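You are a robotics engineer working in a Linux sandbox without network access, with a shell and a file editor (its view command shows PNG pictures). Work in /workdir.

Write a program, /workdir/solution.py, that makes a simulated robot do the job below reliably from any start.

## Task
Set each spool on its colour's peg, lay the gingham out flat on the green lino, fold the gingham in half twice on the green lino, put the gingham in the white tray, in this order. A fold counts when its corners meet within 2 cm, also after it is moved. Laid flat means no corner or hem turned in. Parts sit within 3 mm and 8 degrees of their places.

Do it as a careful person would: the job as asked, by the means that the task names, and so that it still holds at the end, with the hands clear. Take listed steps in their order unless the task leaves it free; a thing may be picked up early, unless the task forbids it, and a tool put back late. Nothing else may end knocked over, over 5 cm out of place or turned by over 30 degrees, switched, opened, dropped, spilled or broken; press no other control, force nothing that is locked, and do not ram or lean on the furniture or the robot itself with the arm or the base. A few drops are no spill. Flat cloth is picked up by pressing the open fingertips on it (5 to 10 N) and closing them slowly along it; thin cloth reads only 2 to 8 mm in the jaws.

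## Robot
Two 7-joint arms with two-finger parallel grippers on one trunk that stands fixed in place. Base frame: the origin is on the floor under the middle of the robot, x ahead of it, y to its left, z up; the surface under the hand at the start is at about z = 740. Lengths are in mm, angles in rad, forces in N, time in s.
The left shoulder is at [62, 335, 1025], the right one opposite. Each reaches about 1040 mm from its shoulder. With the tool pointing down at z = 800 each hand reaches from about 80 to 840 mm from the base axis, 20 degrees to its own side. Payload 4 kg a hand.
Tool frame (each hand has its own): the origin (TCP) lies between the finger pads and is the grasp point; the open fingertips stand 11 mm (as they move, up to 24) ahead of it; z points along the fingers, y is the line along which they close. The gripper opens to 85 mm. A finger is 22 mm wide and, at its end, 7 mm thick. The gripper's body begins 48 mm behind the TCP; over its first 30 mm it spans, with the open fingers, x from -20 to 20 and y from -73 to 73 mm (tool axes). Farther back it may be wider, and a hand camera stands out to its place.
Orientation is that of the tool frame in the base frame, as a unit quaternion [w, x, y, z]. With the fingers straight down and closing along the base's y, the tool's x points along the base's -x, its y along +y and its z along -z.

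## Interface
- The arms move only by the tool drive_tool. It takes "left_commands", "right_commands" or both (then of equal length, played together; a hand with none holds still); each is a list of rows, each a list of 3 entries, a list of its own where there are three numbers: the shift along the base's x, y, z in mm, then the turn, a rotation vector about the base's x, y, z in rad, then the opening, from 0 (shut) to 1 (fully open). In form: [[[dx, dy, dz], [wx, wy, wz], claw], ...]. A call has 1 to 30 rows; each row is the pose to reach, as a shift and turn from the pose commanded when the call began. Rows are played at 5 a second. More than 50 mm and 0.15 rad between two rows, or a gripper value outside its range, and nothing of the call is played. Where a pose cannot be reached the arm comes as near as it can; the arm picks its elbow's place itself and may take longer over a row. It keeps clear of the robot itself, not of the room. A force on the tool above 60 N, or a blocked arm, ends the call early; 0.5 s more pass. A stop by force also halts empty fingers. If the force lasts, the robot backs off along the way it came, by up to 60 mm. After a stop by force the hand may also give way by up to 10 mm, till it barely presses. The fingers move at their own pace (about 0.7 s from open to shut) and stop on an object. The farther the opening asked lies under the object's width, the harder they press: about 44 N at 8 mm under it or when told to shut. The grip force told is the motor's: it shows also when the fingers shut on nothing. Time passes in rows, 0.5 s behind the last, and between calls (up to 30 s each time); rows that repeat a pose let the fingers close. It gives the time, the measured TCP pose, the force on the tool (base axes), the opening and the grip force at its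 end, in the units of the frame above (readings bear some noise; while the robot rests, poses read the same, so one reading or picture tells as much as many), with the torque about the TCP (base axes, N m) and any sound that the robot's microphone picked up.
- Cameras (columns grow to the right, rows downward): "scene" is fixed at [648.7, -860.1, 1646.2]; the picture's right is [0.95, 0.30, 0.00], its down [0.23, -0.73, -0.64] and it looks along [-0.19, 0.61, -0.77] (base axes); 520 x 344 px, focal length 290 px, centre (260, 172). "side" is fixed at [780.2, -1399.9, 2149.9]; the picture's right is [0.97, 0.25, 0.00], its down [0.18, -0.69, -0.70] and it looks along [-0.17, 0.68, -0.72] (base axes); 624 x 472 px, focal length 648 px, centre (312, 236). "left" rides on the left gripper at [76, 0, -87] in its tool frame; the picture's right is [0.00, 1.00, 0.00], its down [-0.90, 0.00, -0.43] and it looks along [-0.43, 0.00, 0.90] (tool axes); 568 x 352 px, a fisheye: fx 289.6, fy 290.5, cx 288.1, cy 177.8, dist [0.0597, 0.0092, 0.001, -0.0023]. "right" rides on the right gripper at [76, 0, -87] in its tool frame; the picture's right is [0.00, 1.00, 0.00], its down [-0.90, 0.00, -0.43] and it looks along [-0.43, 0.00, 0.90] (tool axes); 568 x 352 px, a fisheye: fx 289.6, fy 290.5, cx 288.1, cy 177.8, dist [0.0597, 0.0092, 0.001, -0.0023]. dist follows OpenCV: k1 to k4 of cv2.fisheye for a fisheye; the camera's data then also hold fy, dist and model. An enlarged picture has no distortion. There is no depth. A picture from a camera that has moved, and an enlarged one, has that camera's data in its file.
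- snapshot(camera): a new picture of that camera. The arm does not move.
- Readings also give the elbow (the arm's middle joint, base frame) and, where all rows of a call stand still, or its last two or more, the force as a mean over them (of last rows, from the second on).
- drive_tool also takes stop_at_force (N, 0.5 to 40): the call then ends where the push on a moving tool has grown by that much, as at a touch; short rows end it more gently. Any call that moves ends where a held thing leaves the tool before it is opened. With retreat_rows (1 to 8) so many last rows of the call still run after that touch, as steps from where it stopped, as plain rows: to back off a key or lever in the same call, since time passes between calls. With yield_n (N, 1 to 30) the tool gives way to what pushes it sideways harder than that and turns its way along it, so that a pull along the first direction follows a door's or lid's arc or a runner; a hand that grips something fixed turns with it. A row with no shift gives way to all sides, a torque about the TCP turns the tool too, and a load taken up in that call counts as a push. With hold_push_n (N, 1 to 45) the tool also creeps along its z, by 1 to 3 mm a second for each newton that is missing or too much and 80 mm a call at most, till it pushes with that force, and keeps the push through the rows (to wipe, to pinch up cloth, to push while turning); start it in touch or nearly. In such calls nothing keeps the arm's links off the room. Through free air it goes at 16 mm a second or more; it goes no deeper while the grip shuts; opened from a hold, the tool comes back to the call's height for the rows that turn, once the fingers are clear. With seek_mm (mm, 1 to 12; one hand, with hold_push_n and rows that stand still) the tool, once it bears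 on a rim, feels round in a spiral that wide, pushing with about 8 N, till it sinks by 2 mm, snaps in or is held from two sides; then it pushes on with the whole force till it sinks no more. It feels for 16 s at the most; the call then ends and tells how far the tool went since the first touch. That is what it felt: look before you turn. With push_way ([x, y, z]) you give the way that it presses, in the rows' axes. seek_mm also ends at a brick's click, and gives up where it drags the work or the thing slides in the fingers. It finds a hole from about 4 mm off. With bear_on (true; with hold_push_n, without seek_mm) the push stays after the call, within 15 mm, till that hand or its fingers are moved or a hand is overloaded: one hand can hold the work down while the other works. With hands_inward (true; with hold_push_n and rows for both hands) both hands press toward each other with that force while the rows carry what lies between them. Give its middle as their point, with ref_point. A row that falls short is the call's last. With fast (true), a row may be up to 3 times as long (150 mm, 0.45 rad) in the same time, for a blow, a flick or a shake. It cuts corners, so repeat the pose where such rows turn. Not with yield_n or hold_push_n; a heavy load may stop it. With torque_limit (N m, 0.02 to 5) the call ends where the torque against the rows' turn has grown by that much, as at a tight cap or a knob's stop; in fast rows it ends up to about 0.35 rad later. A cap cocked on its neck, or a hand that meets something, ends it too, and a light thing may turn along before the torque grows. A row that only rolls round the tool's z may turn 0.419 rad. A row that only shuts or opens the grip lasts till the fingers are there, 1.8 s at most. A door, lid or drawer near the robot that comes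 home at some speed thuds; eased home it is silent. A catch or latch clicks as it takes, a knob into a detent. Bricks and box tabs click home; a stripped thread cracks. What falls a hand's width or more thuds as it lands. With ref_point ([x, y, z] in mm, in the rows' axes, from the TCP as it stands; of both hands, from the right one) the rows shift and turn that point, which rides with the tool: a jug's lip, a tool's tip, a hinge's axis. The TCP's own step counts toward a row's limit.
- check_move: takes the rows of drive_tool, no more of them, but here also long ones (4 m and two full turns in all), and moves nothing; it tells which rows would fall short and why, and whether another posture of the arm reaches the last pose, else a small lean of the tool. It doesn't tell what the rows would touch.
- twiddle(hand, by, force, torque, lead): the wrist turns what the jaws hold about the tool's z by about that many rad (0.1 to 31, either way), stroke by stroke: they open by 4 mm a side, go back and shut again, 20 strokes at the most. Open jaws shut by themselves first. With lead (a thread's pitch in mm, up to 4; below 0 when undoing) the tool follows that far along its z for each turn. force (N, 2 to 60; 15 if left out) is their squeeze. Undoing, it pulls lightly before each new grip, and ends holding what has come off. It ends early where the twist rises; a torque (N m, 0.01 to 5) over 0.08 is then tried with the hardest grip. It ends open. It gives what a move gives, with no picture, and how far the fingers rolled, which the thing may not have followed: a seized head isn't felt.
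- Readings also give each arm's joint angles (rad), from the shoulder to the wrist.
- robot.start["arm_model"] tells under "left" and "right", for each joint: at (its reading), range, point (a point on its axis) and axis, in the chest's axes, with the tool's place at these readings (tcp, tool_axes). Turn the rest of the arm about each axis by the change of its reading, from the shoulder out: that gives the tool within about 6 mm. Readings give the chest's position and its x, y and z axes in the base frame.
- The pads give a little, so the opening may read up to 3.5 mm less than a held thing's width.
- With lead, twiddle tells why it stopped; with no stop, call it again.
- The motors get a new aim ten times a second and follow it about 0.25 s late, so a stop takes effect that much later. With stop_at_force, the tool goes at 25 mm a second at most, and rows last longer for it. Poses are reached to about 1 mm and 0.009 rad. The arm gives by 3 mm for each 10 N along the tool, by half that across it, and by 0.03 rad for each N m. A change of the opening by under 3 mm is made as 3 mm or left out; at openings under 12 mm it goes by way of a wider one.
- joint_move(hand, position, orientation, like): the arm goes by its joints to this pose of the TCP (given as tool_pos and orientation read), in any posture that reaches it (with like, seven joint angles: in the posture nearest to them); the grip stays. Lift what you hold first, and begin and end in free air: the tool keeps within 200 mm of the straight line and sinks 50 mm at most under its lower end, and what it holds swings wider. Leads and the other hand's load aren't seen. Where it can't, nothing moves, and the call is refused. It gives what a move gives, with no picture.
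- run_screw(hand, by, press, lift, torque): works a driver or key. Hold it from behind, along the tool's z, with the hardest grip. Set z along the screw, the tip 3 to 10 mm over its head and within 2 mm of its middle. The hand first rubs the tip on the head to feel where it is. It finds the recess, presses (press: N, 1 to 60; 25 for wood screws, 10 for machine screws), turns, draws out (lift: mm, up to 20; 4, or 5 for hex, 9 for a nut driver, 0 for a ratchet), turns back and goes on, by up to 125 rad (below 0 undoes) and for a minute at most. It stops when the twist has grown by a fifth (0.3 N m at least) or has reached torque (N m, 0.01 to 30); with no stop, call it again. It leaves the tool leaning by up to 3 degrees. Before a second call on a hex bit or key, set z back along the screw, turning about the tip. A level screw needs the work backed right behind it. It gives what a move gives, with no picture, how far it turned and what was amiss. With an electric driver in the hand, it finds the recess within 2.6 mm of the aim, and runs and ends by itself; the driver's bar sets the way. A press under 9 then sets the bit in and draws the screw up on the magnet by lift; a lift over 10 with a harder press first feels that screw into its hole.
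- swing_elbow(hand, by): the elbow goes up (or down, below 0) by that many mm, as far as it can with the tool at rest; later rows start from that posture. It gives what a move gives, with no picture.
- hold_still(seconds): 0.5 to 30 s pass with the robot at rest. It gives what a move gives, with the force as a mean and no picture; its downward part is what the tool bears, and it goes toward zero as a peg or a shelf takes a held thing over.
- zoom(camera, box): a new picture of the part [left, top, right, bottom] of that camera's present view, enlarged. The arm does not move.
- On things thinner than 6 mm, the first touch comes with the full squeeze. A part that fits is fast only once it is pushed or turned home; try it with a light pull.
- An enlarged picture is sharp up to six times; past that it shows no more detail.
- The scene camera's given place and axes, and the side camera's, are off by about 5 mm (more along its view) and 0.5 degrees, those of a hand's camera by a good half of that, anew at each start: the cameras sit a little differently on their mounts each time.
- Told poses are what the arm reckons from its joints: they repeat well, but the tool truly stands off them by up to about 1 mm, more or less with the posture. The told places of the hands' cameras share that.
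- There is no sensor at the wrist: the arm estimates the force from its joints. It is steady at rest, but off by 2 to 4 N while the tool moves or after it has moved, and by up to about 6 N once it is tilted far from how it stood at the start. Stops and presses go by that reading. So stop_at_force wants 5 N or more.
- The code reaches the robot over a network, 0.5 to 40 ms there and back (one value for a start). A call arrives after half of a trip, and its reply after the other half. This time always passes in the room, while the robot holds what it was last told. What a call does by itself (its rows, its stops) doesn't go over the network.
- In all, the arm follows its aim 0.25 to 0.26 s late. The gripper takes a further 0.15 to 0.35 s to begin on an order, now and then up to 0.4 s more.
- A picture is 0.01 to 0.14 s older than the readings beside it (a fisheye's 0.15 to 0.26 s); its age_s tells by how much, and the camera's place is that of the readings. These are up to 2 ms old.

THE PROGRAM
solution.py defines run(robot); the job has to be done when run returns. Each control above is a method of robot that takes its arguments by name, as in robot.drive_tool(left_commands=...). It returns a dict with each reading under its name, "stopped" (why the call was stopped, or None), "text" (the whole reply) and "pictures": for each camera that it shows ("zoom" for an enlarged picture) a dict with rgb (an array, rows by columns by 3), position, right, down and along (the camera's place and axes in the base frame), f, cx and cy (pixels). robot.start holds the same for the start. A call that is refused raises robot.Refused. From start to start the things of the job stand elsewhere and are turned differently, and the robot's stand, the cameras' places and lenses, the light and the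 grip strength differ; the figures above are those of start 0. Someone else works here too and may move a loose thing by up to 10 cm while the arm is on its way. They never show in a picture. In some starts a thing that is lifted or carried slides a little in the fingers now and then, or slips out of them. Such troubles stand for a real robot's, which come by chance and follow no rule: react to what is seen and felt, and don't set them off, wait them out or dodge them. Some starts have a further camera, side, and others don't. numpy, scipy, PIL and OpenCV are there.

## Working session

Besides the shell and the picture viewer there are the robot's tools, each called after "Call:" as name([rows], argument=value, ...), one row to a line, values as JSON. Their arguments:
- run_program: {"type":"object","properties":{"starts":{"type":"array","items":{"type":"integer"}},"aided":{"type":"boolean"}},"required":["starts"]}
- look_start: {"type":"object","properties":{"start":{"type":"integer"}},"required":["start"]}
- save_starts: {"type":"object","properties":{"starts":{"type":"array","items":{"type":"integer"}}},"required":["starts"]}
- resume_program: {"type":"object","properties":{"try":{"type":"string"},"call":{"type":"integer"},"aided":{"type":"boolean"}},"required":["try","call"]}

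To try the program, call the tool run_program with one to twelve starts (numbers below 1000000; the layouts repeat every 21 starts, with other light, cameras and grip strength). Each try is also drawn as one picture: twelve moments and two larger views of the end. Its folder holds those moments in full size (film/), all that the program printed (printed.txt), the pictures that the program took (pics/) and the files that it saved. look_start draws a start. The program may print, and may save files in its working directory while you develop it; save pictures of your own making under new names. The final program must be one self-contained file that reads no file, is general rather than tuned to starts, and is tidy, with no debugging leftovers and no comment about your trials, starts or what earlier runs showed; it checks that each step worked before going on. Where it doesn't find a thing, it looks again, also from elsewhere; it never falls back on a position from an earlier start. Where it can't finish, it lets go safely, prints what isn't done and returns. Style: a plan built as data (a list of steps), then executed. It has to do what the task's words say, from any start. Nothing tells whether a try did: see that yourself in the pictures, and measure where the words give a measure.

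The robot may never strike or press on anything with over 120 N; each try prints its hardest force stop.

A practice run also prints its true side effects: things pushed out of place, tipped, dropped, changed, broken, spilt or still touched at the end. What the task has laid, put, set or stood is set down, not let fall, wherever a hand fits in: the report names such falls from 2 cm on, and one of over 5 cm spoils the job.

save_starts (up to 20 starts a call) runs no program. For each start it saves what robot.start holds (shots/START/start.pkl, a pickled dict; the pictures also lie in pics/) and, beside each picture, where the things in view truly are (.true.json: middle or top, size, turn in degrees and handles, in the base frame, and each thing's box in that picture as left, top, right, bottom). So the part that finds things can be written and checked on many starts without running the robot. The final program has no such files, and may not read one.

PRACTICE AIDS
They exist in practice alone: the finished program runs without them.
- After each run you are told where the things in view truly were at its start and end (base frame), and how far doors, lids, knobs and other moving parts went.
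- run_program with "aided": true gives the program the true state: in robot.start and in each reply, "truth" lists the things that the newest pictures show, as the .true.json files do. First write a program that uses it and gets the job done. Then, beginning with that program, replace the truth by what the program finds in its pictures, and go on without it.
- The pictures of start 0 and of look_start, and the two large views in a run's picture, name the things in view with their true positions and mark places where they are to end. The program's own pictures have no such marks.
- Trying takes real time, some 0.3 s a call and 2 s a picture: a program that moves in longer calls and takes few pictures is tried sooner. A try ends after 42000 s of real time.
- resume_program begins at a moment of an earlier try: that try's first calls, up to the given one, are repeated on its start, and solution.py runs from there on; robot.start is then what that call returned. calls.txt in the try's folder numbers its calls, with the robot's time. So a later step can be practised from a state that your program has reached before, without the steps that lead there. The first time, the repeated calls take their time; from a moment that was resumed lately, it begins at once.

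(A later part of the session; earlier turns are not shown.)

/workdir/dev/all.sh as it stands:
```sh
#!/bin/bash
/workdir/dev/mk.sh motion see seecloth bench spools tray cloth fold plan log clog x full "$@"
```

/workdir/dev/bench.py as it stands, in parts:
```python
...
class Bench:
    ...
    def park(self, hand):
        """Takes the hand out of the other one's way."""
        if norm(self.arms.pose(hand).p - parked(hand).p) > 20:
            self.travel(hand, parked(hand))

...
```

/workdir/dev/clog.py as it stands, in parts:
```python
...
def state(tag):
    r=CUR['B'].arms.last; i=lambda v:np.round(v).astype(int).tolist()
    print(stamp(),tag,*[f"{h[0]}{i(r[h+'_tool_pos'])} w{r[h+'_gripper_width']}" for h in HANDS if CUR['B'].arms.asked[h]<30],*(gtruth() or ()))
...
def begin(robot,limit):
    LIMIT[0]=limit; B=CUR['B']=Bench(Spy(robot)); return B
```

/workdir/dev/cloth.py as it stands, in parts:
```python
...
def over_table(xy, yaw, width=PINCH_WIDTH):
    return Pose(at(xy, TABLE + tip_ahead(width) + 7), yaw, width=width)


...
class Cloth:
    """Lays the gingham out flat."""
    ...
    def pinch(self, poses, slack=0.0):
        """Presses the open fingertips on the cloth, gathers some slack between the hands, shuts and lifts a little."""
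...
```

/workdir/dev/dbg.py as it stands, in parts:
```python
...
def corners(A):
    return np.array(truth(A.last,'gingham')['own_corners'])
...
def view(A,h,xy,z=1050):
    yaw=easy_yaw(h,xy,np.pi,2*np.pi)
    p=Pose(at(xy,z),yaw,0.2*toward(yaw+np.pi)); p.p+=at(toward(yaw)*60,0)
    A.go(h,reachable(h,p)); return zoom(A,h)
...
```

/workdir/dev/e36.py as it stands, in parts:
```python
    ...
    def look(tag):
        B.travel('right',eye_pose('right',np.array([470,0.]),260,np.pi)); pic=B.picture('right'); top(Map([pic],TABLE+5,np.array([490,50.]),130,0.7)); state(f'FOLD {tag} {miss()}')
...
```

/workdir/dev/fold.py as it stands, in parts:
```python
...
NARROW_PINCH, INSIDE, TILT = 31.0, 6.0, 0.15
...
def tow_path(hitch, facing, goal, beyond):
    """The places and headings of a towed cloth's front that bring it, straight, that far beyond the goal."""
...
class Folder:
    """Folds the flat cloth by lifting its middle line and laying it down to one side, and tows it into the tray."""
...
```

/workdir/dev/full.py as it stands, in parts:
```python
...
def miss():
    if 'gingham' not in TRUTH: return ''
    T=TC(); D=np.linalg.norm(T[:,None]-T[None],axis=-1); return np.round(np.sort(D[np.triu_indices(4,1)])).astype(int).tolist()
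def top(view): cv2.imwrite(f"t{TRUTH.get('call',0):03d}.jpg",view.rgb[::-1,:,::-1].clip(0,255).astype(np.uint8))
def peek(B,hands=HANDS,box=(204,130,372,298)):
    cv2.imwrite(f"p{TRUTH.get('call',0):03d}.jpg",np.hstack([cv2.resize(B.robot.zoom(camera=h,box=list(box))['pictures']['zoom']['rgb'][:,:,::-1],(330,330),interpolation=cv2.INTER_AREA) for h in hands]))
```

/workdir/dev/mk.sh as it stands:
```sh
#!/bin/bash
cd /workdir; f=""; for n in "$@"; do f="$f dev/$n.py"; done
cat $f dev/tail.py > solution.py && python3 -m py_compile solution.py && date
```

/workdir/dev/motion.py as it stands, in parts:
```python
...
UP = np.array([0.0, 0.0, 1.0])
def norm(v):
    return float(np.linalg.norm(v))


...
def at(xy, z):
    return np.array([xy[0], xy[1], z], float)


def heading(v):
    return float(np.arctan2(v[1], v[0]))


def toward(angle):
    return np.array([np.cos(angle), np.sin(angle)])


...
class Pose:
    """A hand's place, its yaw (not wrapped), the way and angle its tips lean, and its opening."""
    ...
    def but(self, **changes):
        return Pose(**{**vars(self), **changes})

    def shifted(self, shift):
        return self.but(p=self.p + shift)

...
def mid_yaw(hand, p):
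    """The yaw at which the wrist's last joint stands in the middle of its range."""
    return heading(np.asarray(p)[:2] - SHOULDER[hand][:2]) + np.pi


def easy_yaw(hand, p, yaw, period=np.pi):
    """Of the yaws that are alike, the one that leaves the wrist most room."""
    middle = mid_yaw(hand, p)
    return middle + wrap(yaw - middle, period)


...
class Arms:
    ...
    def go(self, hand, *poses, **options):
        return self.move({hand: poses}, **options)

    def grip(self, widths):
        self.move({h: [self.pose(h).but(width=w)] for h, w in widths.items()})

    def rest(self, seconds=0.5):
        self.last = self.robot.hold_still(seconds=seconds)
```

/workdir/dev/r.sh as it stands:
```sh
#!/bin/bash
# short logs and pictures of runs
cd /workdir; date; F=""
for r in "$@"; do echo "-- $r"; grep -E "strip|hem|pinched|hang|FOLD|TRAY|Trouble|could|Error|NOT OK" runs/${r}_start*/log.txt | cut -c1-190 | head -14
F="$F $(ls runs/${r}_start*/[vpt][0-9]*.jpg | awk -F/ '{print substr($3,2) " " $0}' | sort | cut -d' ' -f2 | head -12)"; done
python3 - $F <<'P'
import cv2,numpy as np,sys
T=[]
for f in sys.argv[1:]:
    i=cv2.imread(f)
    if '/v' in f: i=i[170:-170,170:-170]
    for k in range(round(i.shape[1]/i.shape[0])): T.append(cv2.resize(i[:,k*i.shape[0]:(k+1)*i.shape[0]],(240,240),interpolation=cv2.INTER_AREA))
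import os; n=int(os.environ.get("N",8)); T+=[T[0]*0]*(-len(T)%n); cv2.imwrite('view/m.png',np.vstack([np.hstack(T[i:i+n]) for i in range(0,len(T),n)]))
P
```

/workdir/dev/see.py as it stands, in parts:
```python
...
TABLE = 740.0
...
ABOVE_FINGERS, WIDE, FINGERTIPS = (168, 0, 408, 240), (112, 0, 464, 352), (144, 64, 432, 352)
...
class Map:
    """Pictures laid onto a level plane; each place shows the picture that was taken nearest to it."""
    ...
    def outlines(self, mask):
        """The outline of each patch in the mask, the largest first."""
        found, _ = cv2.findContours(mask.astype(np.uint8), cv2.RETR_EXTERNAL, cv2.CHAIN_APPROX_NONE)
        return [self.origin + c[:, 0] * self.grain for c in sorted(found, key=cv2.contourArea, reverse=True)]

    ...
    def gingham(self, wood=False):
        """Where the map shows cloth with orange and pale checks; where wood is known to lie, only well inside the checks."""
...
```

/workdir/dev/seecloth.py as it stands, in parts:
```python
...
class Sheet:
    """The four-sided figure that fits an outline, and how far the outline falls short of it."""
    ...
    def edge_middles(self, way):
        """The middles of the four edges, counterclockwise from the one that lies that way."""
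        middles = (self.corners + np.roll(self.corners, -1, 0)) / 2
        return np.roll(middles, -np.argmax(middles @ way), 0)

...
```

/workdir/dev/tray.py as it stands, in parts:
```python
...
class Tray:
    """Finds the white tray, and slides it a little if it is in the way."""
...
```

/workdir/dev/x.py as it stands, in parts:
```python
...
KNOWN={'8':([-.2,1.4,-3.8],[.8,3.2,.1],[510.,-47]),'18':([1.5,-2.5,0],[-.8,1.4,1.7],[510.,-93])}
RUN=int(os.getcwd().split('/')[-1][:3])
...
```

```bash
cd /workdir && N=4 dev/r.sh 074 075 076; grep -h tilt runs/075*/log.txt | tail -2
```

```text
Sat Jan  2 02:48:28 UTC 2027
-- 074
[2 t398] FOLD laid [3, 3, 3, 11, 12, 13] l[438, 146, 770] w4.4 r[438, -21, 771] w3.6 [[613, -25, 742], [603, -30, 741], [614, -26, 745], [614, -23, 744]] 0.25
[5 t400] FOLD open [3, 3, 4, 11, 13, 14] [[621, -21, 742], [611, -26, 741], [622, -21, 745], [622, -18, 744]] 0.25
[8 t401] FOLD lifted [3, 4, 4, 11, 14, 14] [[621, -21, 742], [611, -26, 741], [623, -21, 745], [622, -18, 744]] 0.26
[13 t414] pinched r[429, 63, 788] w4.0 [[607, -20, 742], [597, -26, 741], [589, -28, 746], [606, -18, 744]] 0.24
[14 t414] FOLD drag [4, 10, 11, 12, 20, 20] r[414, 63, 785] w3.6 [[590, -20, 742], [580, -25, 741], [572, -28, 746], [588, -17, 744]] 0.24
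[15 t415] FOLD drag [4, 10, 11, 12, 20, 20] r[399, 63, 780] w4.0 [[576, -19, 742], [567, -25, 741], [558, -27, 746], [575, -16, 744]] 0.24
[16 t416] FOLD drag [4, 10, 11, 12, 20, 20] r[384, 62, 775] w4.0 [[563, -21, 742], [553, -26, 741], [545, -29, 746], [562, -18, 744]] 0.24
[17 t417] FOLD drag [4, 10, 12, 13, 20, 20] r[369, 62, 771] w4.0 [[547, -24, 742], [537, -30, 741], [529, -32, 746], [546, -21, 744]] 0.24
[19 t419] FOLD released [3, 9, 12, 12, 19, 19] [[547, -24, 742], [537, -30, 741], [531, -34, 746], [546, -22, 744]] 0.26
-- 075
[2 t399] FOLD laid [5, 7, 10, 13, 13, 17] l[478, 146, 769] w4.0 r[475, -21, 766] w2.8 [[675, -19, 741], [663, -25, 741], [668, -25, 746], [676, -15, 743]] 0.26
[5 t400] FOLD open [4, 8, 10, 13, 14, 17] [[676, -19, 741], [663, -25, 741], [669, -25, 746], [676, -15, 743]] 0.27
[8 t402] FOLD lifted [4, 8, 10, 13, 14, 17] [[676, -19, 741], [663, -25, 741], [669, -25, 746], [676, -15, 743]] 0.27
-- 076
[2 t398] FOLD laid [3, 4, 4, 12, 13, 14] l[439, 146, 770] w4.4 r[438, -20, 771] w3.6 [[614, -25, 742], [603, -30, 741], [615, -26, 745], [614, -22, 744]] 0.25
[5 t400] FOLD open [3, 4, 4, 11, 12, 14] [[622, -20, 742], [612, -25, 741], [623, -21, 745], [623, -17, 744]] 0.25
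[8 t401] FOLD pressed [3, 4, 4, 11, 12, 14] [[622, -20, 742], [612, -25, 741], [623, -21, 745], [623, -17, 744]] 0.25
[9 t402] FOLD stroked [3, 4, 4, 12, 12, 13] [[605, -13, 742], [595, -19, 741], [606, -15, 745], [605, -11, 744]] 0.26
[10 t404] FOLD lifted [4, 4, 5, 9, 10, 12] [[601, -15, 742], [592, -20, 741], [600, -17, 745], [601, -12, 744]] 0.26
left tilt 0.55 [ 0.5 -0.5]
right tilt 0.8 [0.7 0.5]
```

View /workdir/view/m.png

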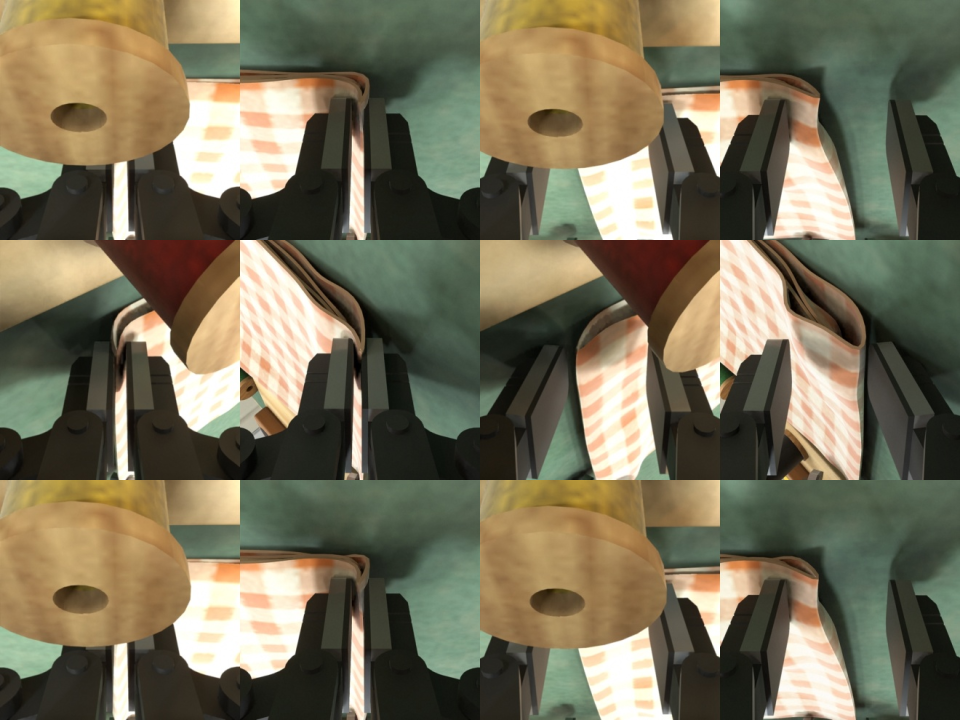

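```bash
cd /workdir && ls runs | tail -4 && grep -E "hang|FOLD|place|tray" runs/072_start8/log.txt | cut -c1-200
```

```text
073_start8
074_start8
075_start8
076_start8
[11 t357] place [510. -47.] (np.float64(-269.0), np.float64(173.0)) 308.0 780
[15 t365] tray [ 478.5 -429.6] -73.39748651708409 {'name': 'white tray', 'centre': [476.0, -430.0, 755.0], 'size': [260.0, 260.0, 30.0], 'yaw': -73.0, 'tilt': 0, 'foot_top_z': [740.0, 770.0]}
[29 t393] hang l[723, 146, 978] w4.4 r[723, -21, 978] w3.2 [[724, -23, 774], [722, -25, 782], [752, -25, 780], [728, -19, 777]] 0.06
[37 t409] FOLD deeper [4.6 0.4] broader [-1.6  6.7] flaw 6.9 miss [4, 5, 6, 15, 20, 21] [[611, -26, 741], [597, -32, 741], [616, -25, 743], [615, -22, 741]] 0.25
```

```bash
cd /workdir
cat > dev/e37.py <<'E'
def run(robot):
    B=begin(robot,3000); l,r,p=KNOWN[os.getcwd().split('start')[-1]]; B.offsets={'left':np.array(l),'right':np.array(r)}
    A=B.arms; T=Tray(B); C=Cloth(B,T); F=Folder(C,T); A.rest(); T.middle=np.array([478.5,-429.6]); T.way=toward(np.radians(-73.4))
    B.park('left'); h='right'; mid=np.array([503.,61]); view=Map([B.look(h,mid,400,box=WIDE)],TABLE+5,mid,130); sheet=Sheet(view.outlines(view.gingham())[0]); top(view); state(f'strip {miss()} {sheet.corners.ravel()}')
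    front,rear=sheet.edge_middles(toward(np.pi))[::2]; facing=heading(front-rear); f=toward(facing)
    kind,W,inside=VAR[RUN]
    hitch=front-inside*f; path=tow_path(hitch,facing,T.middle,norm(front-rear)/2-inside)
    yaw=easy_yaw(h,front,facing+(np.pi/2 if kind=='edge' else 0))-facing
    yaw=max(yaw+np.array([0,-np.pi,np.pi]),key=lambda y:-max(abs(y+f_-mid_yaw(h,p)) for p,f_,_ in path))
    pose=over_table(hitch,facing+yaw,W).shifted(6*UP)
    if kind=='edge': pose=pose.shifted(at(TILT*22*f,0)).but(lean=-TILT*f)
    C.pinch({h:pose}); peek(B,[h]); state(f'FOLD {miss()}')
    rows=[Pose(at(p,TABLE+min(np.interp(left,[0,25,70],[34,50,74]),54+3*i)),f_+yaw,width=0) for i,(p,f_,left) in enumerate(path)]
    n=len(rows)//3+1
    for k in range(3): B.go(h,*rows[k*n:k*n+n]); state(f'FOLD tow {miss()}'); peek(B,[h],(84,0,484,352))
    A.grip({h:W-6 if kind=='edge' else W}); A.go(h,*[A.pose(h).shifted(at(8*T.way*(kind=='edge'),rise)) for rise in (25,70)],step=20)
    top(Map([B.look(h,T.middle,400,box=WIDE)],TABLE+10,T.middle,170)); state(f'TRAY {miss()}')
VAR={77:('edge',40,4),78:('x',31,15),79:('x',44,15)}
E
dev/all.sh e37
```

```text
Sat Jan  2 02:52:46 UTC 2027
```

Call:
resume_program(try="076_start8", call=203, aided=true)

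```text
start 8: the program ran to its end; ended at 437 s after 21 calls; force stops 0; side effects: none; picture: runs/077_start8/film.png
truly, at the start (base frame, mm): red linen spool middle [493.0, 207.0, 769.0], turned -90.0 degrees; green linen spool middle [641.0, 231.0, 769.0], turned -14.0 degrees; blue linen spool middle [373.0, 207.0, 769.0], turned -90.0 degrees; yellow linen spool middle [433.0, 207.0, 769.0], turned -90.0 degrees; black linen spool middle [553.0, 207.0, 769.0], turned -90.0 degrees; gingham middle [778.0, 235.0, 759.0], its own corners [[781.0, 200.0, 742.0], [794.0, 108.0, 756.0], [798.0, 100.0, 763.0], [672.0, 289.0, 741.0]], 27% lying open; green lino top [590.0, -85.0, 740.0], turned -90.0 degrees; fabric tray top [476.0, -430.0, 744.0], turned -73.0 degrees; thread stand middle [493.0, 295.0, 772.0], turned -90.0 degrees; thread board middle [493.0, 255.0, 744.0], turned -90.0 degrees; white tray middle [476.0, -430.0, 755.0], turned -73.0 degrees; yellow painting t-shirt middle [766.0, -410.0, 775.0], its own corners (two of the hem, then the upper outer ends) [[847.0, -415.0, 742.0], [771.0, -433.0, 741.0], [750.0, -312.0, 741.0], [827.0, -483.0, 743.0]], the middle of its top edge [674.0, -357.0, 742.0], 17% lying open
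truly, at the end (base frame, mm): red linen spool middle [493.0, 207.0, 769.0], turned -90.0 degrees; green linen spool middle [672.0, 236.0, 754.0], turned -90.0 degrees; blue linen spool middle [373.0, 207.0, 769.0], turned -90.0 degrees; yellow linen spool middle [433.0, 207.0, 769.0], turned -90.0 degrees; black linen spool middle [553.0, 207.0, 769.0], turned -90.0 degrees; gingham middle [480.0, -438.0, 748.0], its own corners [[540.0, -329.0, 746.0], [542.0, -332.0, 745.0], [539.0, -328.0, 749.0], [537.0, -330.0, 748.0]], 26% lying open; green lino top [590.0, -85.0, 740.0], turned -90.0 degrees; fabric tray top [476.0, -430.0, 744.0], turned -73.0 degrees; white tray middle [476.0, -430.0, 755.0], turned -73.0 degrees; thread stand middle [493.0, 295.0, 772.0], turned -90.0 degrees; wing nut middle [627.0, -620.0, 751.0], turned -10.0 degrees; thread board middle [493.0, 255.0, 744.0], turned -90.0 degrees; black collar middle [595.0, -665.0, 746.0], turned -90.0 degrees; yellow painting t-shirt middle [766.0, -410.0, 775.0], its own corners (two of the hem, then the upper outer ends) [[847.0, -415.0, 742.0], [771.0, -433.0, 741.0], [750.0, -312.0, 741.0], [827.0, -483.0, 743.0]], the middle of its top edge [674.0, -357.0, 742.0], 17% lying open; wing nut middle [692.0, -620.0, 751.0], turned 7.0 degrees; black collar middle [660.0, -665.0, 746.0], turned -90.0 degrees
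```

Call:
resume_program(try="076_start8", call=203, aided=true)

```text
start 8: the program ran to its end; ended at 440 s after 21 calls; force stops 0; side effects: none; picture: runs/078_start8/film.png
truly, at the start (base frame, mm): red linen spool middle [493.0, 207.0, 769.0], turned -90.0 degrees; green linen spool middle [641.0, 231.0, 769.0], turned -14.0 degrees; blue linen spool middle [373.0, 207.0, 769.0], turned -90.0 degrees; yellow linen spool middle [433.0, 207.0, 769.0], turned -90.0 degrees; black linen spool middle [553.0, 207.0, 769.0], turned -90.0 degrees; gingham middle [778.0, 235.0, 759.0], its own corners [[781.0, 200.0, 742.0], [794.0, 108.0, 756.0], [798.0, 100.0, 763.0], [672.0, 289.0, 741.0]], 27% lying open; green lino top [590.0, -85.0, 740.0], turned -90.0 degrees; fabric tray top [476.0, -430.0, 744.0], turned -73.0 degrees; thread stand middle [493.0, 295.0, 772.0], turned -90.0 degrees; thread board middle [493.0, 255.0, 744.0], turned -90.0 degrees; white tray middle [476.0, -430.0, 755.0], turned -73.0 degrees; yellow painting t-shirt middle [766.0, -410.0, 775.0], its own corners (two of the hem, then the upper outer ends) [[847.0, -415.0, 742.0], [771.0, -433.0, 741.0], [750.0, -312.0, 741.0], [827.0, -483.0, 743.0]], the middle of its top edge [674.0, -357.0, 742.0], 17% lying open
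truly, at the end (base frame, mm): red linen spool middle [493.0, 207.0, 769.0], turned -90.0 degrees; green linen spool middle [672.0, 236.0, 754.0], turned -90.0 degrees; blue linen spool middle [373.0, 207.0, 769.0], turned -90.0 degrees; yellow linen spool middle [433.0, 207.0, 769.0], turned -90.0 degrees; black linen spool middle [553.0, 207.0, 769.0], turned -90.0 degrees; gingham middle [473.0, -419.0, 749.0], its own corners [[519.0, -299.0, 746.0], [526.0, -309.0, 745.0], [565.0, -348.0, 745.0], [517.0, -302.0, 748.0]], 27% lying open; green lino top [590.0, -85.0, 740.0], turned -90.0 degrees; fabric tray top [476.0, -430.0, 744.0], turned -73.0 degrees; white tray middle [476.0, -430.0, 755.0], turned -73.0 degrees; thread stand middle [493.0, 295.0, 772.0], turned -90.0 degrees; wing nut middle [627.0, -620.0, 751.0], turned -10.0 degrees; thread board middle [493.0, 255.0, 744.0], turned -90.0 degrees; black collar middle [595.0, -665.0, 746.0], turned -90.0 degrees; yellow painting t-shirt middle [766.0, -410.0, 775.0], its own corners (two of the hem, then the upper outer ends) [[847.0, -415.0, 742.0], [771.0, -433.0, 741.0], [750.0, -312.0, 741.0], [827.0, -483.0, 743.0]], the middle of its top edge [674.0, -357.0, 742.0], 17% lying open; wing nut middle [692.0, -620.0, 751.0], turned 7.0 degrees; black collar middle [660.0, -665.0, 746.0], turned -90.0 degrees
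```

Call:
resume_program(try="076_start8", call=203, aided=true)

```text
start 8: the program ran to its end; ended at 438 s after 21 calls; force stops 0; side effects: none; picture: runs/079_start8/film.png
truly, at the start (base frame, mm): red linen spool middle [493.0, 207.0, 769.0], turned -90.0 degrees; green linen spool middle [641.0, 231.0, 769.0], turned -14.0 degrees; blue linen spool middle [373.0, 207.0, 769.0], turned -90.0 degrees; yellow linen spool middle [433.0, 207.0, 769.0], turned -90.0 degrees; black linen spool middle [553.0, 207.0, 769.0], turned -90.0 degrees; gingham middle [778.0, 235.0, 759.0], its own corners [[781.0, 200.0, 742.0], [794.0, 108.0, 756.0], [798.0, 100.0, 763.0], [672.0, 289.0, 741.0]], 27% lying open; green lino top [590.0, -85.0, 740.0], turned -90.0 degrees; fabric tray top [476.0, -430.0, 744.0], turned -73.0 degrees; thread stand middle [493.0, 295.0, 772.0], turned -90.0 degrees; thread board middle [493.0, 255.0, 744.0], turned -90.0 degrees; white tray middle [476.0, -430.0, 755.0], turned -73.0 degrees; yellow painting t-shirt middle [766.0, -410.0, 775.0], its own corners (two of the hem, then the upper outer ends) [[847.0, -415.0, 742.0], [771.0, -433.0, 741.0], [750.0, -312.0, 741.0], [827.0, -483.0, 743.0]], the middle of its top edge [674.0, -357.0, 742.0], 17% lying open
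truly, at the end (base frame, mm): red linen spool middle [493.0, 207.0, 769.0], turned -90.0 degrees; green linen spool middle [672.0, 236.0, 754.0], turned -90.0 degrees; blue linen spool middle [373.0, 207.0, 769.0], turned -90.0 degrees; yellow linen spool middle [433.0, 207.0, 769.0], turned -90.0 degrees; black linen spool middle [553.0, 207.0, 769.0], turned -90.0 degrees; gingham middle [472.0, -440.0, 753.0], its own corners [[500.0, -325.0, 746.0], [507.0, -329.0, 745.0], [512.0, -332.0, 750.0], [502.0, -328.0, 748.0]], 22% lying open; green lino top [590.0, -85.0, 740.0], turned -90.0 degrees; fabric tray top [476.0, -430.0, 744.0], turned -73.0 degrees; white tray middle [476.0, -430.0, 755.0], turned -73.0 degrees; thread stand middle [493.0, 295.0, 772.0], turned -90.0 degrees; wing nut middle [627.0, -620.0, 751.0], turned -10.0 degrees; thread board middle [493.0, 255.0, 744.0], turned -90.0 degrees; black collar middle [595.0, -665.0, 746.0], turned -90.0 degrees; yellow painting t-shirt middle [766.0, -410.0, 775.0], its own corners (two of the hem, then the upper outer ends) [[847.0, -415.0, 742.0], [771.0, -433.0, 741.0], [750.0, -312.0, 741.0], [827.0, -483.0, 743.0]], the middle of its top edge [674.0, -357.0, 742.0], 17% lying open; wing nut middle [692.0, -620.0, 751.0], turned 7.0 degrees; black collar middle [660.0, -665.0, 746.0], turned -90.0 degrees
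```

```bash
cd /workdir && N=6 dev/r.sh 077 078 079
```

```text
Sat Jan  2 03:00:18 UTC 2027
-- 077
[5 t413] strip [4, 4, 5, 9, 10, 12] [415.7 -31.6 604.6 -18.8 592.6 165.8 398.4 148.2] [[601, -15, 742], [592, -20, 741], [600, -17, 745], [601, -12, 744]] 0.26
[9 t423] pinched r[408, 58, 788] w4.0 [[590, -15, 742], [581, -20, 741], [588, -16, 745], [589, -12, 744]] 0.24
[10 t423] FOLD [4, 4, 4, 9, 10, 12] r[408, 58, 788] w4.0 [[590, -15, 742], [581, -20, 741], [588, -16, 745], [589, -12, 744]] 0.24
[11 t426] FOLD tow [4, 4, 4, 10, 11, 12] r[360, -146, 814] w3.6 [[501, -35, 742], [501, -46, 741], [501, -37, 745], [498, -35, 744]] 0.23
[13 t428] FOLD tow [3, 4, 4, 10, 11, 13] r[459, -338, 813] w3.6 [[498, -158, 742], [505, -166, 741], [499, -159, 745], [495, -159, 744]] 0.23
[15 t431] FOLD tow [3, 3, 4, 4, 6, 6] r[497, -520, 774] w4.0 [[540, -329, 746], [542, -332, 745], [539, -328, 749], [537, -330, 748]] 0.25
[21 t437] TRAY [3, 3, 4, 4, 6, 6] [[540, -329, 746], [542, -332, 745], [539, -328, 749], [537, -330, 748]] 0.26
-- 078
[5 t413] strip [4, 4, 5, 9, 10, 12] [415.8 -31.9 604.4 -18.9 592.5 165.5 398.3 147.9] [[601, -15, 742], [592, -20, 741], [600, -17, 745], [601, -12, 744]] 0.26
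[9 t424] pinched r[422, 58, 789] w2.4 [[594, -13, 742], [585, -18, 741], [584, -16, 746], [592, -10, 744]] 0.24
[10 t424] FOLD [4, 5, 10, 10, 11, 11] r[422, 58, 789] w2.4 [[594, -13, 742], [585, -18, 741], [584, -16, 746], [592, -10, 744]] 0.24
[11 t427] FOLD tow [4, 10, 11, 14, 21, 23] r[371, -145, 815] w2.4 [[502, -15, 742], [504, -25, 741], [502, -37, 747], [499, -16, 744]] 0.23
[13 t429] FOLD tow [3, 10, 11, 30, 39, 39] r[463, -341, 813] w2.4 [[491, -149, 742], [498, -156, 741], [516, -179, 747], [489, -151, 744]] 0.24
[15 t432] FOLD tow [4, 11, 11, 53, 64, 64] r[493, -510, 775] w2.4 [[519, -299, 746], [526, -308, 745], [562, -347, 745], [517, -302, 748]] 0.26
[21 t440] TRAY [4, 12, 12, 55, 67, 67] [[519, -299, 746], [526, -309, 745], [565, -348, 745], [517, -302, 748]] 0.27
-- 079
[5 t413] strip [4, 4, 5, 9, 10, 12] [415.4 -31.9 604.  -18.9 592.1 165.5 398.1 147.9] [[601, -15, 742], [592, -20, 741], [600, -17, 745], [601, -12, 744]] 0.26
[9 t422] pinched r[422, 59, 790] w3.2 [[587, -9, 742], [580, -15, 741], [580, -12, 746], [583, -7, 744]] 0.22
[10 t422] FOLD [5, 6, 6, 9, 9, 9] r[422, 59, 790] w3.2 [[587, -9, 742], [580, -15, 741], [580, -12, 746], [583, -7, 744]] 0.22
[11 t425] FOLD tow [5, 5, 8, 9, 9, 10] r[372, -145, 814] w2.8 [[502, -36, 742], [503, -45, 741], [501, -45, 746], [498, -38, 744]] 0.2
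[13 t427] FOLD tow [5, 5, 7, 8, 10, 10] r[462, -342, 814] w2.8 [[488, -175, 742], [495, -182, 741], [493, -181, 745], [486, -179, 744]] 0.18
[15 t430] FOLD tow [5, 5, 7, 9, 11, 15] r[494, -510, 776] w2.8 [[502, -328, 746], [508, -331, 745], [514, -336, 750], [504, -332, 748]] 0.2
[21 t438] TRAY [4, 6, 8, 8, 11, 14] [[500, -325, 746], [507, -329, 745], [512, -332, 750], [502, -328, 748]] 0.22
```

```bash
cd /workdir
ls runs/072_start8 runs/074_start8 | head -40; grep -E "^19[3-7] " runs/074_start8/calls.txt runs/072_start8/calls.txt; grep -E "NOT OK" runs/072_start8/log.txt | cut -c1-300; cat dev/lay.py; python3 dev/lay.py | cut -c1-150
```

```text
runs/072_start8:
calls.txt
film
film.png
log.txt
p024.jpg
p045.jpg
pics
printed.txt
solution.py
t053.jpg
v020.jpg
v037.jpg

runs/074_start8:
calls.txt
film
film.png
log.txt
p002.jpg
p005.jpg
pics
printed.txt
solution.py
runs/074_start8/calls.txt:193 393.1 s hold_still
runs/074_start8/calls.txt:194 394.1 s hold_still
runs/074_start8/calls.txt:195 398.1 s drive_tool
runs/074_start8/calls.txt:196 398.1 s zoom
runs/074_start8/calls.txt:197 398.1 s zoom
runs/072_start8/calls.txt:193 393.1 s hold_still
runs/072_start8/calls.txt:194 397.1 s drive_tool
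runs/072_start8/calls.txt:195 399.2 s drive_tool
runs/072_start8/calls.txt:196 400.5 s drive_tool
runs/072_start8/calls.txt:197 406.6 s drive_tool
import json,glob,numpy as np
def layout(s):
    T={}
    for f in glob.glob(f'/workdir/shots/{s}/pics/*.true.json'):
        for t in json.load(open(f))['things']: T[t['name']]=t
    p=lambda n:np.array((T[n].get('centre') or T[n].get('top'))[:2])
    L,tr,b=p('green lino'),p('fabric tray'),p('thread board'); a=np.radians((T['fabric tray']['yaw']+45)%90-45)
    R=np.array([[np.cos(a),-np.sin(a)],[np.sin(a),np.cos(a)]]); c=tr+np.array([[130,130],[-130,130]])@R.T
    e=np.linspace(c[0],c[1],100); rim=e[(e[:,0]>320)&(e[:,0]<700),1].max()
    return L,tr,a,rim,b[1]-80,c
if __name__=='__main__':
  for s in range(21):
    L,tr,a,rim,edge,c=layout(s)
    print(s,'L',L,'tray',tr,round(np.degrees(a)),'rim',round(rim),'edge',edge,'gap',round(edge-rim),'corners',c.round().astype(int).tolist())
0 L [540. -85.] tray [ 432. -390.] 10 rim -239 edge 175.0 gap 414 corners [[537, -239], [281, -285]]
1 L [540. -35.] tray [ 425. -282.] -11 rim -130 edge 225.0 gap 355 corners [[577, -179], [322, -130]]
2 L [590. -35.] tray [ 474. -397.] 7 rim -252 edge 225.0 gap 477 corners [[587, -252], [329, -284]]
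3 L [ 540. -135.] tray [ 403. -512.] -3 rim -378 edge 125.0 gap 503 corners [[540, -389], [280, -375]]
4 L [490. -85.] tray [ 360. -432.] -8 rim -295 edge 175.0 gap 470 corners [[507, -321], [249, -285]]
5 L [ 490. -185.] tray [ 417. -521.] 2 rim -387 edge 75.0 gap 462 corners [[542, -387], [283, -396]]
6 L [540. -85.] tray [ 441. -406.] 6 rim -263 edge 175.0 gap 438 corners [[557, -263], [298, -290]]
7 L [ 540. -135.] tray [ 437. -395.] -3 rim -259 edge 125.0 gap 384 corners [[574, -272], [314, -258]]
8 L [590. -85.] tray [ 476. -430.] 17 rim -268 edge 175.0 gap 443 corners [[562, -268], [314, -344]]
9 L [540. -85.] tray [ 415. -396.] 9 rim -247 edge 175.0 gap 422 corners [[523, -247], [266, -288]]
10 L [540. -35.] tray [ 446. -301.] -17 rim -139 edge 225.0 gap 364 corners [[608, -215], [360, -139]]
11 L [ 590. -185.] tray [ 445. -460.] -2 rim -326 edge 75.0 gap 401 corners [[579, -335], [320, -326]]
12 L [540. -35.] tray [ 441. -362.] 18 rim -198 edge 225.0 gap 423 corners [[524, -198], [277, -279]]
13 L [ 490. -135.] tray [ 412. -477.] 5 rim -336 edge 125.0 gap 461 corners [[530, -336], [271, -359]]
14 L [490. -35.] tray [ 392. -366.] 13 rim -210 edge 225.0 gap 435 corners [[489, -210], [236, -269]]
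15 L [540. -85.] tray [ 429. -419.] 0 rim -289 edge 175.0 gap 464 corners [[559, -289], [299, -289]]
16 L [490. -35.] tray [ 423. -409.] -1 rim -277 edge 225.0 gap 502 corners [[555, -281], [295, -277]]
17 L [ 590. -185.] tray [ 503. -484.] 1 rim -352 edge 75.0 gap 427 corners [[631, -352], [371, -356]]
18 L [ 490. -135.] tray [ 385. -453.] -9 rim -311 edge 125.0 gap 436 corners [[534, -345], [277, -304]]
19 L [490.  15.] tray [ 369. -353.] -4 rim -219 edge 275.0 gap 494 corners [[508, -232], [248, -214]]
20 L [540. -85.] tray [ 461. -389.] -4 rim -250 edge 175.0 gap 425 corners [[600, -268], [340, -250]]
```

```bash
cd /workdir && sed -n 1,150p dev/see.py
```

```text
# ---------------------------------------------------------------- pictures

TABLE = 740.0
CAMERA_TILT = 0.445
CAMERA_AXES = np.array([[0, 1, 0], [-0.9025, 0, -0.4306], [-0.4306, 0, 0.9025]])
ABOVE_FINGERS, WIDE, FINGERTIPS = (168, 0, 408, 240), (112, 0, 464, 352), (144, 64, 432, 352)


def lookup(image, pixels):
    """The image's values at these (column, row) places."""
    pixels = np.asarray(pixels, np.float32)
    grid = pixels.reshape(-1, pixels.shape[-2], 2)
    values = cv2.remap(image, grid, None, cv2.INTER_LINEAR, borderMode=cv2.BORDER_REPLICATE)
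    return values.reshape(pixels.shape[:-1] + image.shape[2:])


def blur(image, sigma):
    return cv2.GaussianBlur(image.astype(np.float32), (0, 0), sigma)


def circle(count):
    angles = np.arange(count) * 2 * np.pi / count
    return np.stack([np.cos(angles), np.sin(angles)], -1)


def lattice(*ranges):
    return np.stack(np.meshgrid(*ranges, indexing="ij"), -1).reshape(-1, len(ranges))


class Picture:
    """An enlarged picture of a hand's camera, which truly sits off its told place by offset."""

    def __init__(self, shot, offset=(0, 0, 0)):
        self.rgb = np.asarray(shot["rgb"], np.float32)
        self.axes = np.array([shot["right"], shot["down"], shot["along"]])
        self.eye = np.array(shot["position"]) + np.array(offset) @ self.axes
        self.f, self.centre = shot["f"], np.array([shot["cx"], shot["cy"]])

    def sample(self, points):
        """The colours at these points, and whether each shows in the picture clear of the fingers."""
        seen_from = (points - self.eye) @ self.axes.T
        slopes = seen_from[..., :2] / np.maximum(seen_from[..., 2:], 1)
        pixels = slopes * self.f + self.centre
        inside = np.all((pixels > 1) & (pixels < len(self.rgb) - 2), -1)
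        clear = (slopes[..., 1] < 0.11) | ((abs(slopes[..., 0]) < 0.27) & (slopes[..., 1] < 0.55))
        return lookup(self.rgb, pixels), inside & clear

    def onto(self, point, z):
        """Where the line of sight through this point crosses the height z."""
        ray = point - self.eye
        return (self.eye + ray * (z - self.eye[2]) / ray[2])[:2]


def camera_offset(picture):
    """How far a hand's camera sits off its told place (its own axes), from the outline of the open pads."""
    half, tip, face = 11.3, 9.7, 42.6
    edge = [((x, face, tip), (0, 0, 1)) for x in np.linspace(-7, 7, 8)]
    edge += [((-half, face, z), (-1, 0, 0)) for z in np.linspace(tip - 24, tip - 4, 8)]
    edge += [((half, face + y, tip), (0.3, 0, 0.3)) for y in np.linspace(0.5, 2.5, 6)]
    points, outward = np.concatenate([edge, np.array(edge) * [1, -1, 1]]).transpose(1, 0, 2)
    light = np.log(blur(picture.rgb[..., 1], 1.5) + 10)

    def light_at(places, offsets):
        seen = ((places - CAMERA_AT) @ CAMERA_AXES.T)[None] - offsets[:, None]
        return lookup(light, seen[..., :2] / seen[..., 2:] * picture.f + picture.centre)

    best = np.zeros(3)
    for span, count, step in ((9, 29, 2.5), (1.5, 13, 1.2), (0.5, 11, 1.0)):
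        offsets = best + lattice(*[np.linspace(-span, span, count)] * 3)
        contrast = light_at(points + step * outward, offsets) - light_at(points - step * outward, offsets)
        best = offsets[np.clip(contrast, -0.2, 0.6).mean(1).argmax()]
    return best


class Map:
    """Pictures laid onto a level plane; each place shows the picture that was taken nearest to it."""

    def __init__(self, pictures, z, middle, half, grain=1.0):
        self.z, self.grain, self.origin = z, grain, np.array(middle[:2], float) - half
        xs, ys = (self.origin[i] + np.arange(0, 2 * np.broadcast_to(half, 2)[i], grain) for i in (0, 1))
        self.xy = np.stack(np.meshgrid(xs, ys), -1)
        points = np.dstack([self.xy, np.full(self.xy.shape[:2], z)])
        self.rgb, best = np.zeros(points.shape, np.float32), np.full(points.shape[:2], np.inf)
        for picture in pictures:
            rgb, seen = picture.sample(points)
            far = np.linalg.norm(points - picture.eye, axis=-1)
            better = seen & (far < best)
            self.rgb[better], best[better] = rgb[better], far[better]
        self.seen = np.isfinite(best)
        self.rgb = blur(self.rgb, 0.7) + 1
        self.hue, self.saturation, self.light = cv2.split(cv2.cvtColor(self.rgb, cv2.COLOR_RGB2HSV))
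        greenish = self.seen & self.hued(75, 190, 0.08) & (self.saturation < 0.55) & (self.light > 40)
        self.lino_rgb = np.median(self.rgb[greenish], 0) if greenish.mean() > 0.01 else np.array([110, 145, 120])
        tint = np.log(self.rgb / self.lino_rgb)
        self.warmth, self.shade = tint[..., 0] - tint[..., 1], np.exp(tint[..., 1])
        self.lino = self.seen & self.hued(65, 195, 0.05) & (self.warmth < 0.11) & (self.shade > 0.3)

    def hued(self, low, high, saturation):
        return ((self.hue - low) % 360 < (high - low) % 360) & (self.saturation > saturation)

    def colour(self, name):
        """Where the map shows this colour of thread or disc."""
        return self.seen & {
            "red": self.hued(335, 14, 0.35),
            "green": self.hued(95, 165, 0.3) & (self.warmth < -0.17),
            "blue": self.hued(200, 250, 0.35),
            "yellow": self.hued(39, 72, 0.4),
            "black": (self.saturation < 0.25) & (self.shade < 0.72) & (self.warmth > 0.08),
        }[name]

    def at(self, image, xy):
        xy = np.asarray(xy, float)
        return lookup(image.astype(np.float32), (np.atleast_2d(xy) - self.origin) / self.grain).reshape(
            xy.shape[:-1] + image.shape[2:])

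    def distance(self, mask):
        """How far each place is from the mask."""
        return np.minimum(cv2.distanceTransform((~mask).astype(np.uint8), cv2.DIST_L2, 5), 1e4) * self.grain

    def grown(self, mask, by):
        return self.distance(mask) <= by if by > 0 else self.distance(~mask) > -by

    def box(self, middle, way, half_length, half_width):
        offset = self.xy - middle
        return (abs(offset @ way) <= half_length) & (abs(offset @ across(way)) <= half_width)

    def spot(self, middle, radius):
        return np.linalg.norm(self.xy - middle, axis=-1) <= radius

    def outlines(self, mask):
        """The outline of each patch in the mask, the largest first."""
        found, _ = cv2.findContours(mask.astype(np.uint8), cv2.RETR_EXTERNAL, cv2.CHAIN_APPROX_NONE)
        return [self.origin + c[:, 0] * self.grain for c in sorted(found, key=cv2.contourArea, reverse=True)]

    def filled(self, outline):
        mask = np.zeros(self.seen.shape, np.uint8)
        cv2.fillPoly(mask, [np.round((outline - self.origin) / self.grain).astype(np.int32)], 1)
        return mask > 0

    def gingham(self, wood=False):
        """Where the map shows cloth with orange and pale checks; where wood is known to lie, only well inside the checks."""
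        warm = self.seen & (self.warmth > 0.11) & (self.shade > 0.35)
        orange = warm & self.hued(8, 36, 0.2) & (self.saturation > blur(self.saturation, 9 / self.grain) + 0.12)
        pale = warm & (self.shade > 0.9) & (self.saturation < blur(self.saturation, 9 / self.grain) - 0.08)
        checked = np.minimum(blur(orange, 12 / self.grain), blur(pale, 12 / self.grain)) > 0.07
        core = self.grown(self.grown(checked & warm, -14), 14)
        cloth = warm & self.grown(core, 14) & (self.grown(core, -10) | np.logical_not(wood))
        return np.any([self.filled(outline) for outline in self.outlines(cloth)] + [np.zeros_like(cloth)], 0)
```

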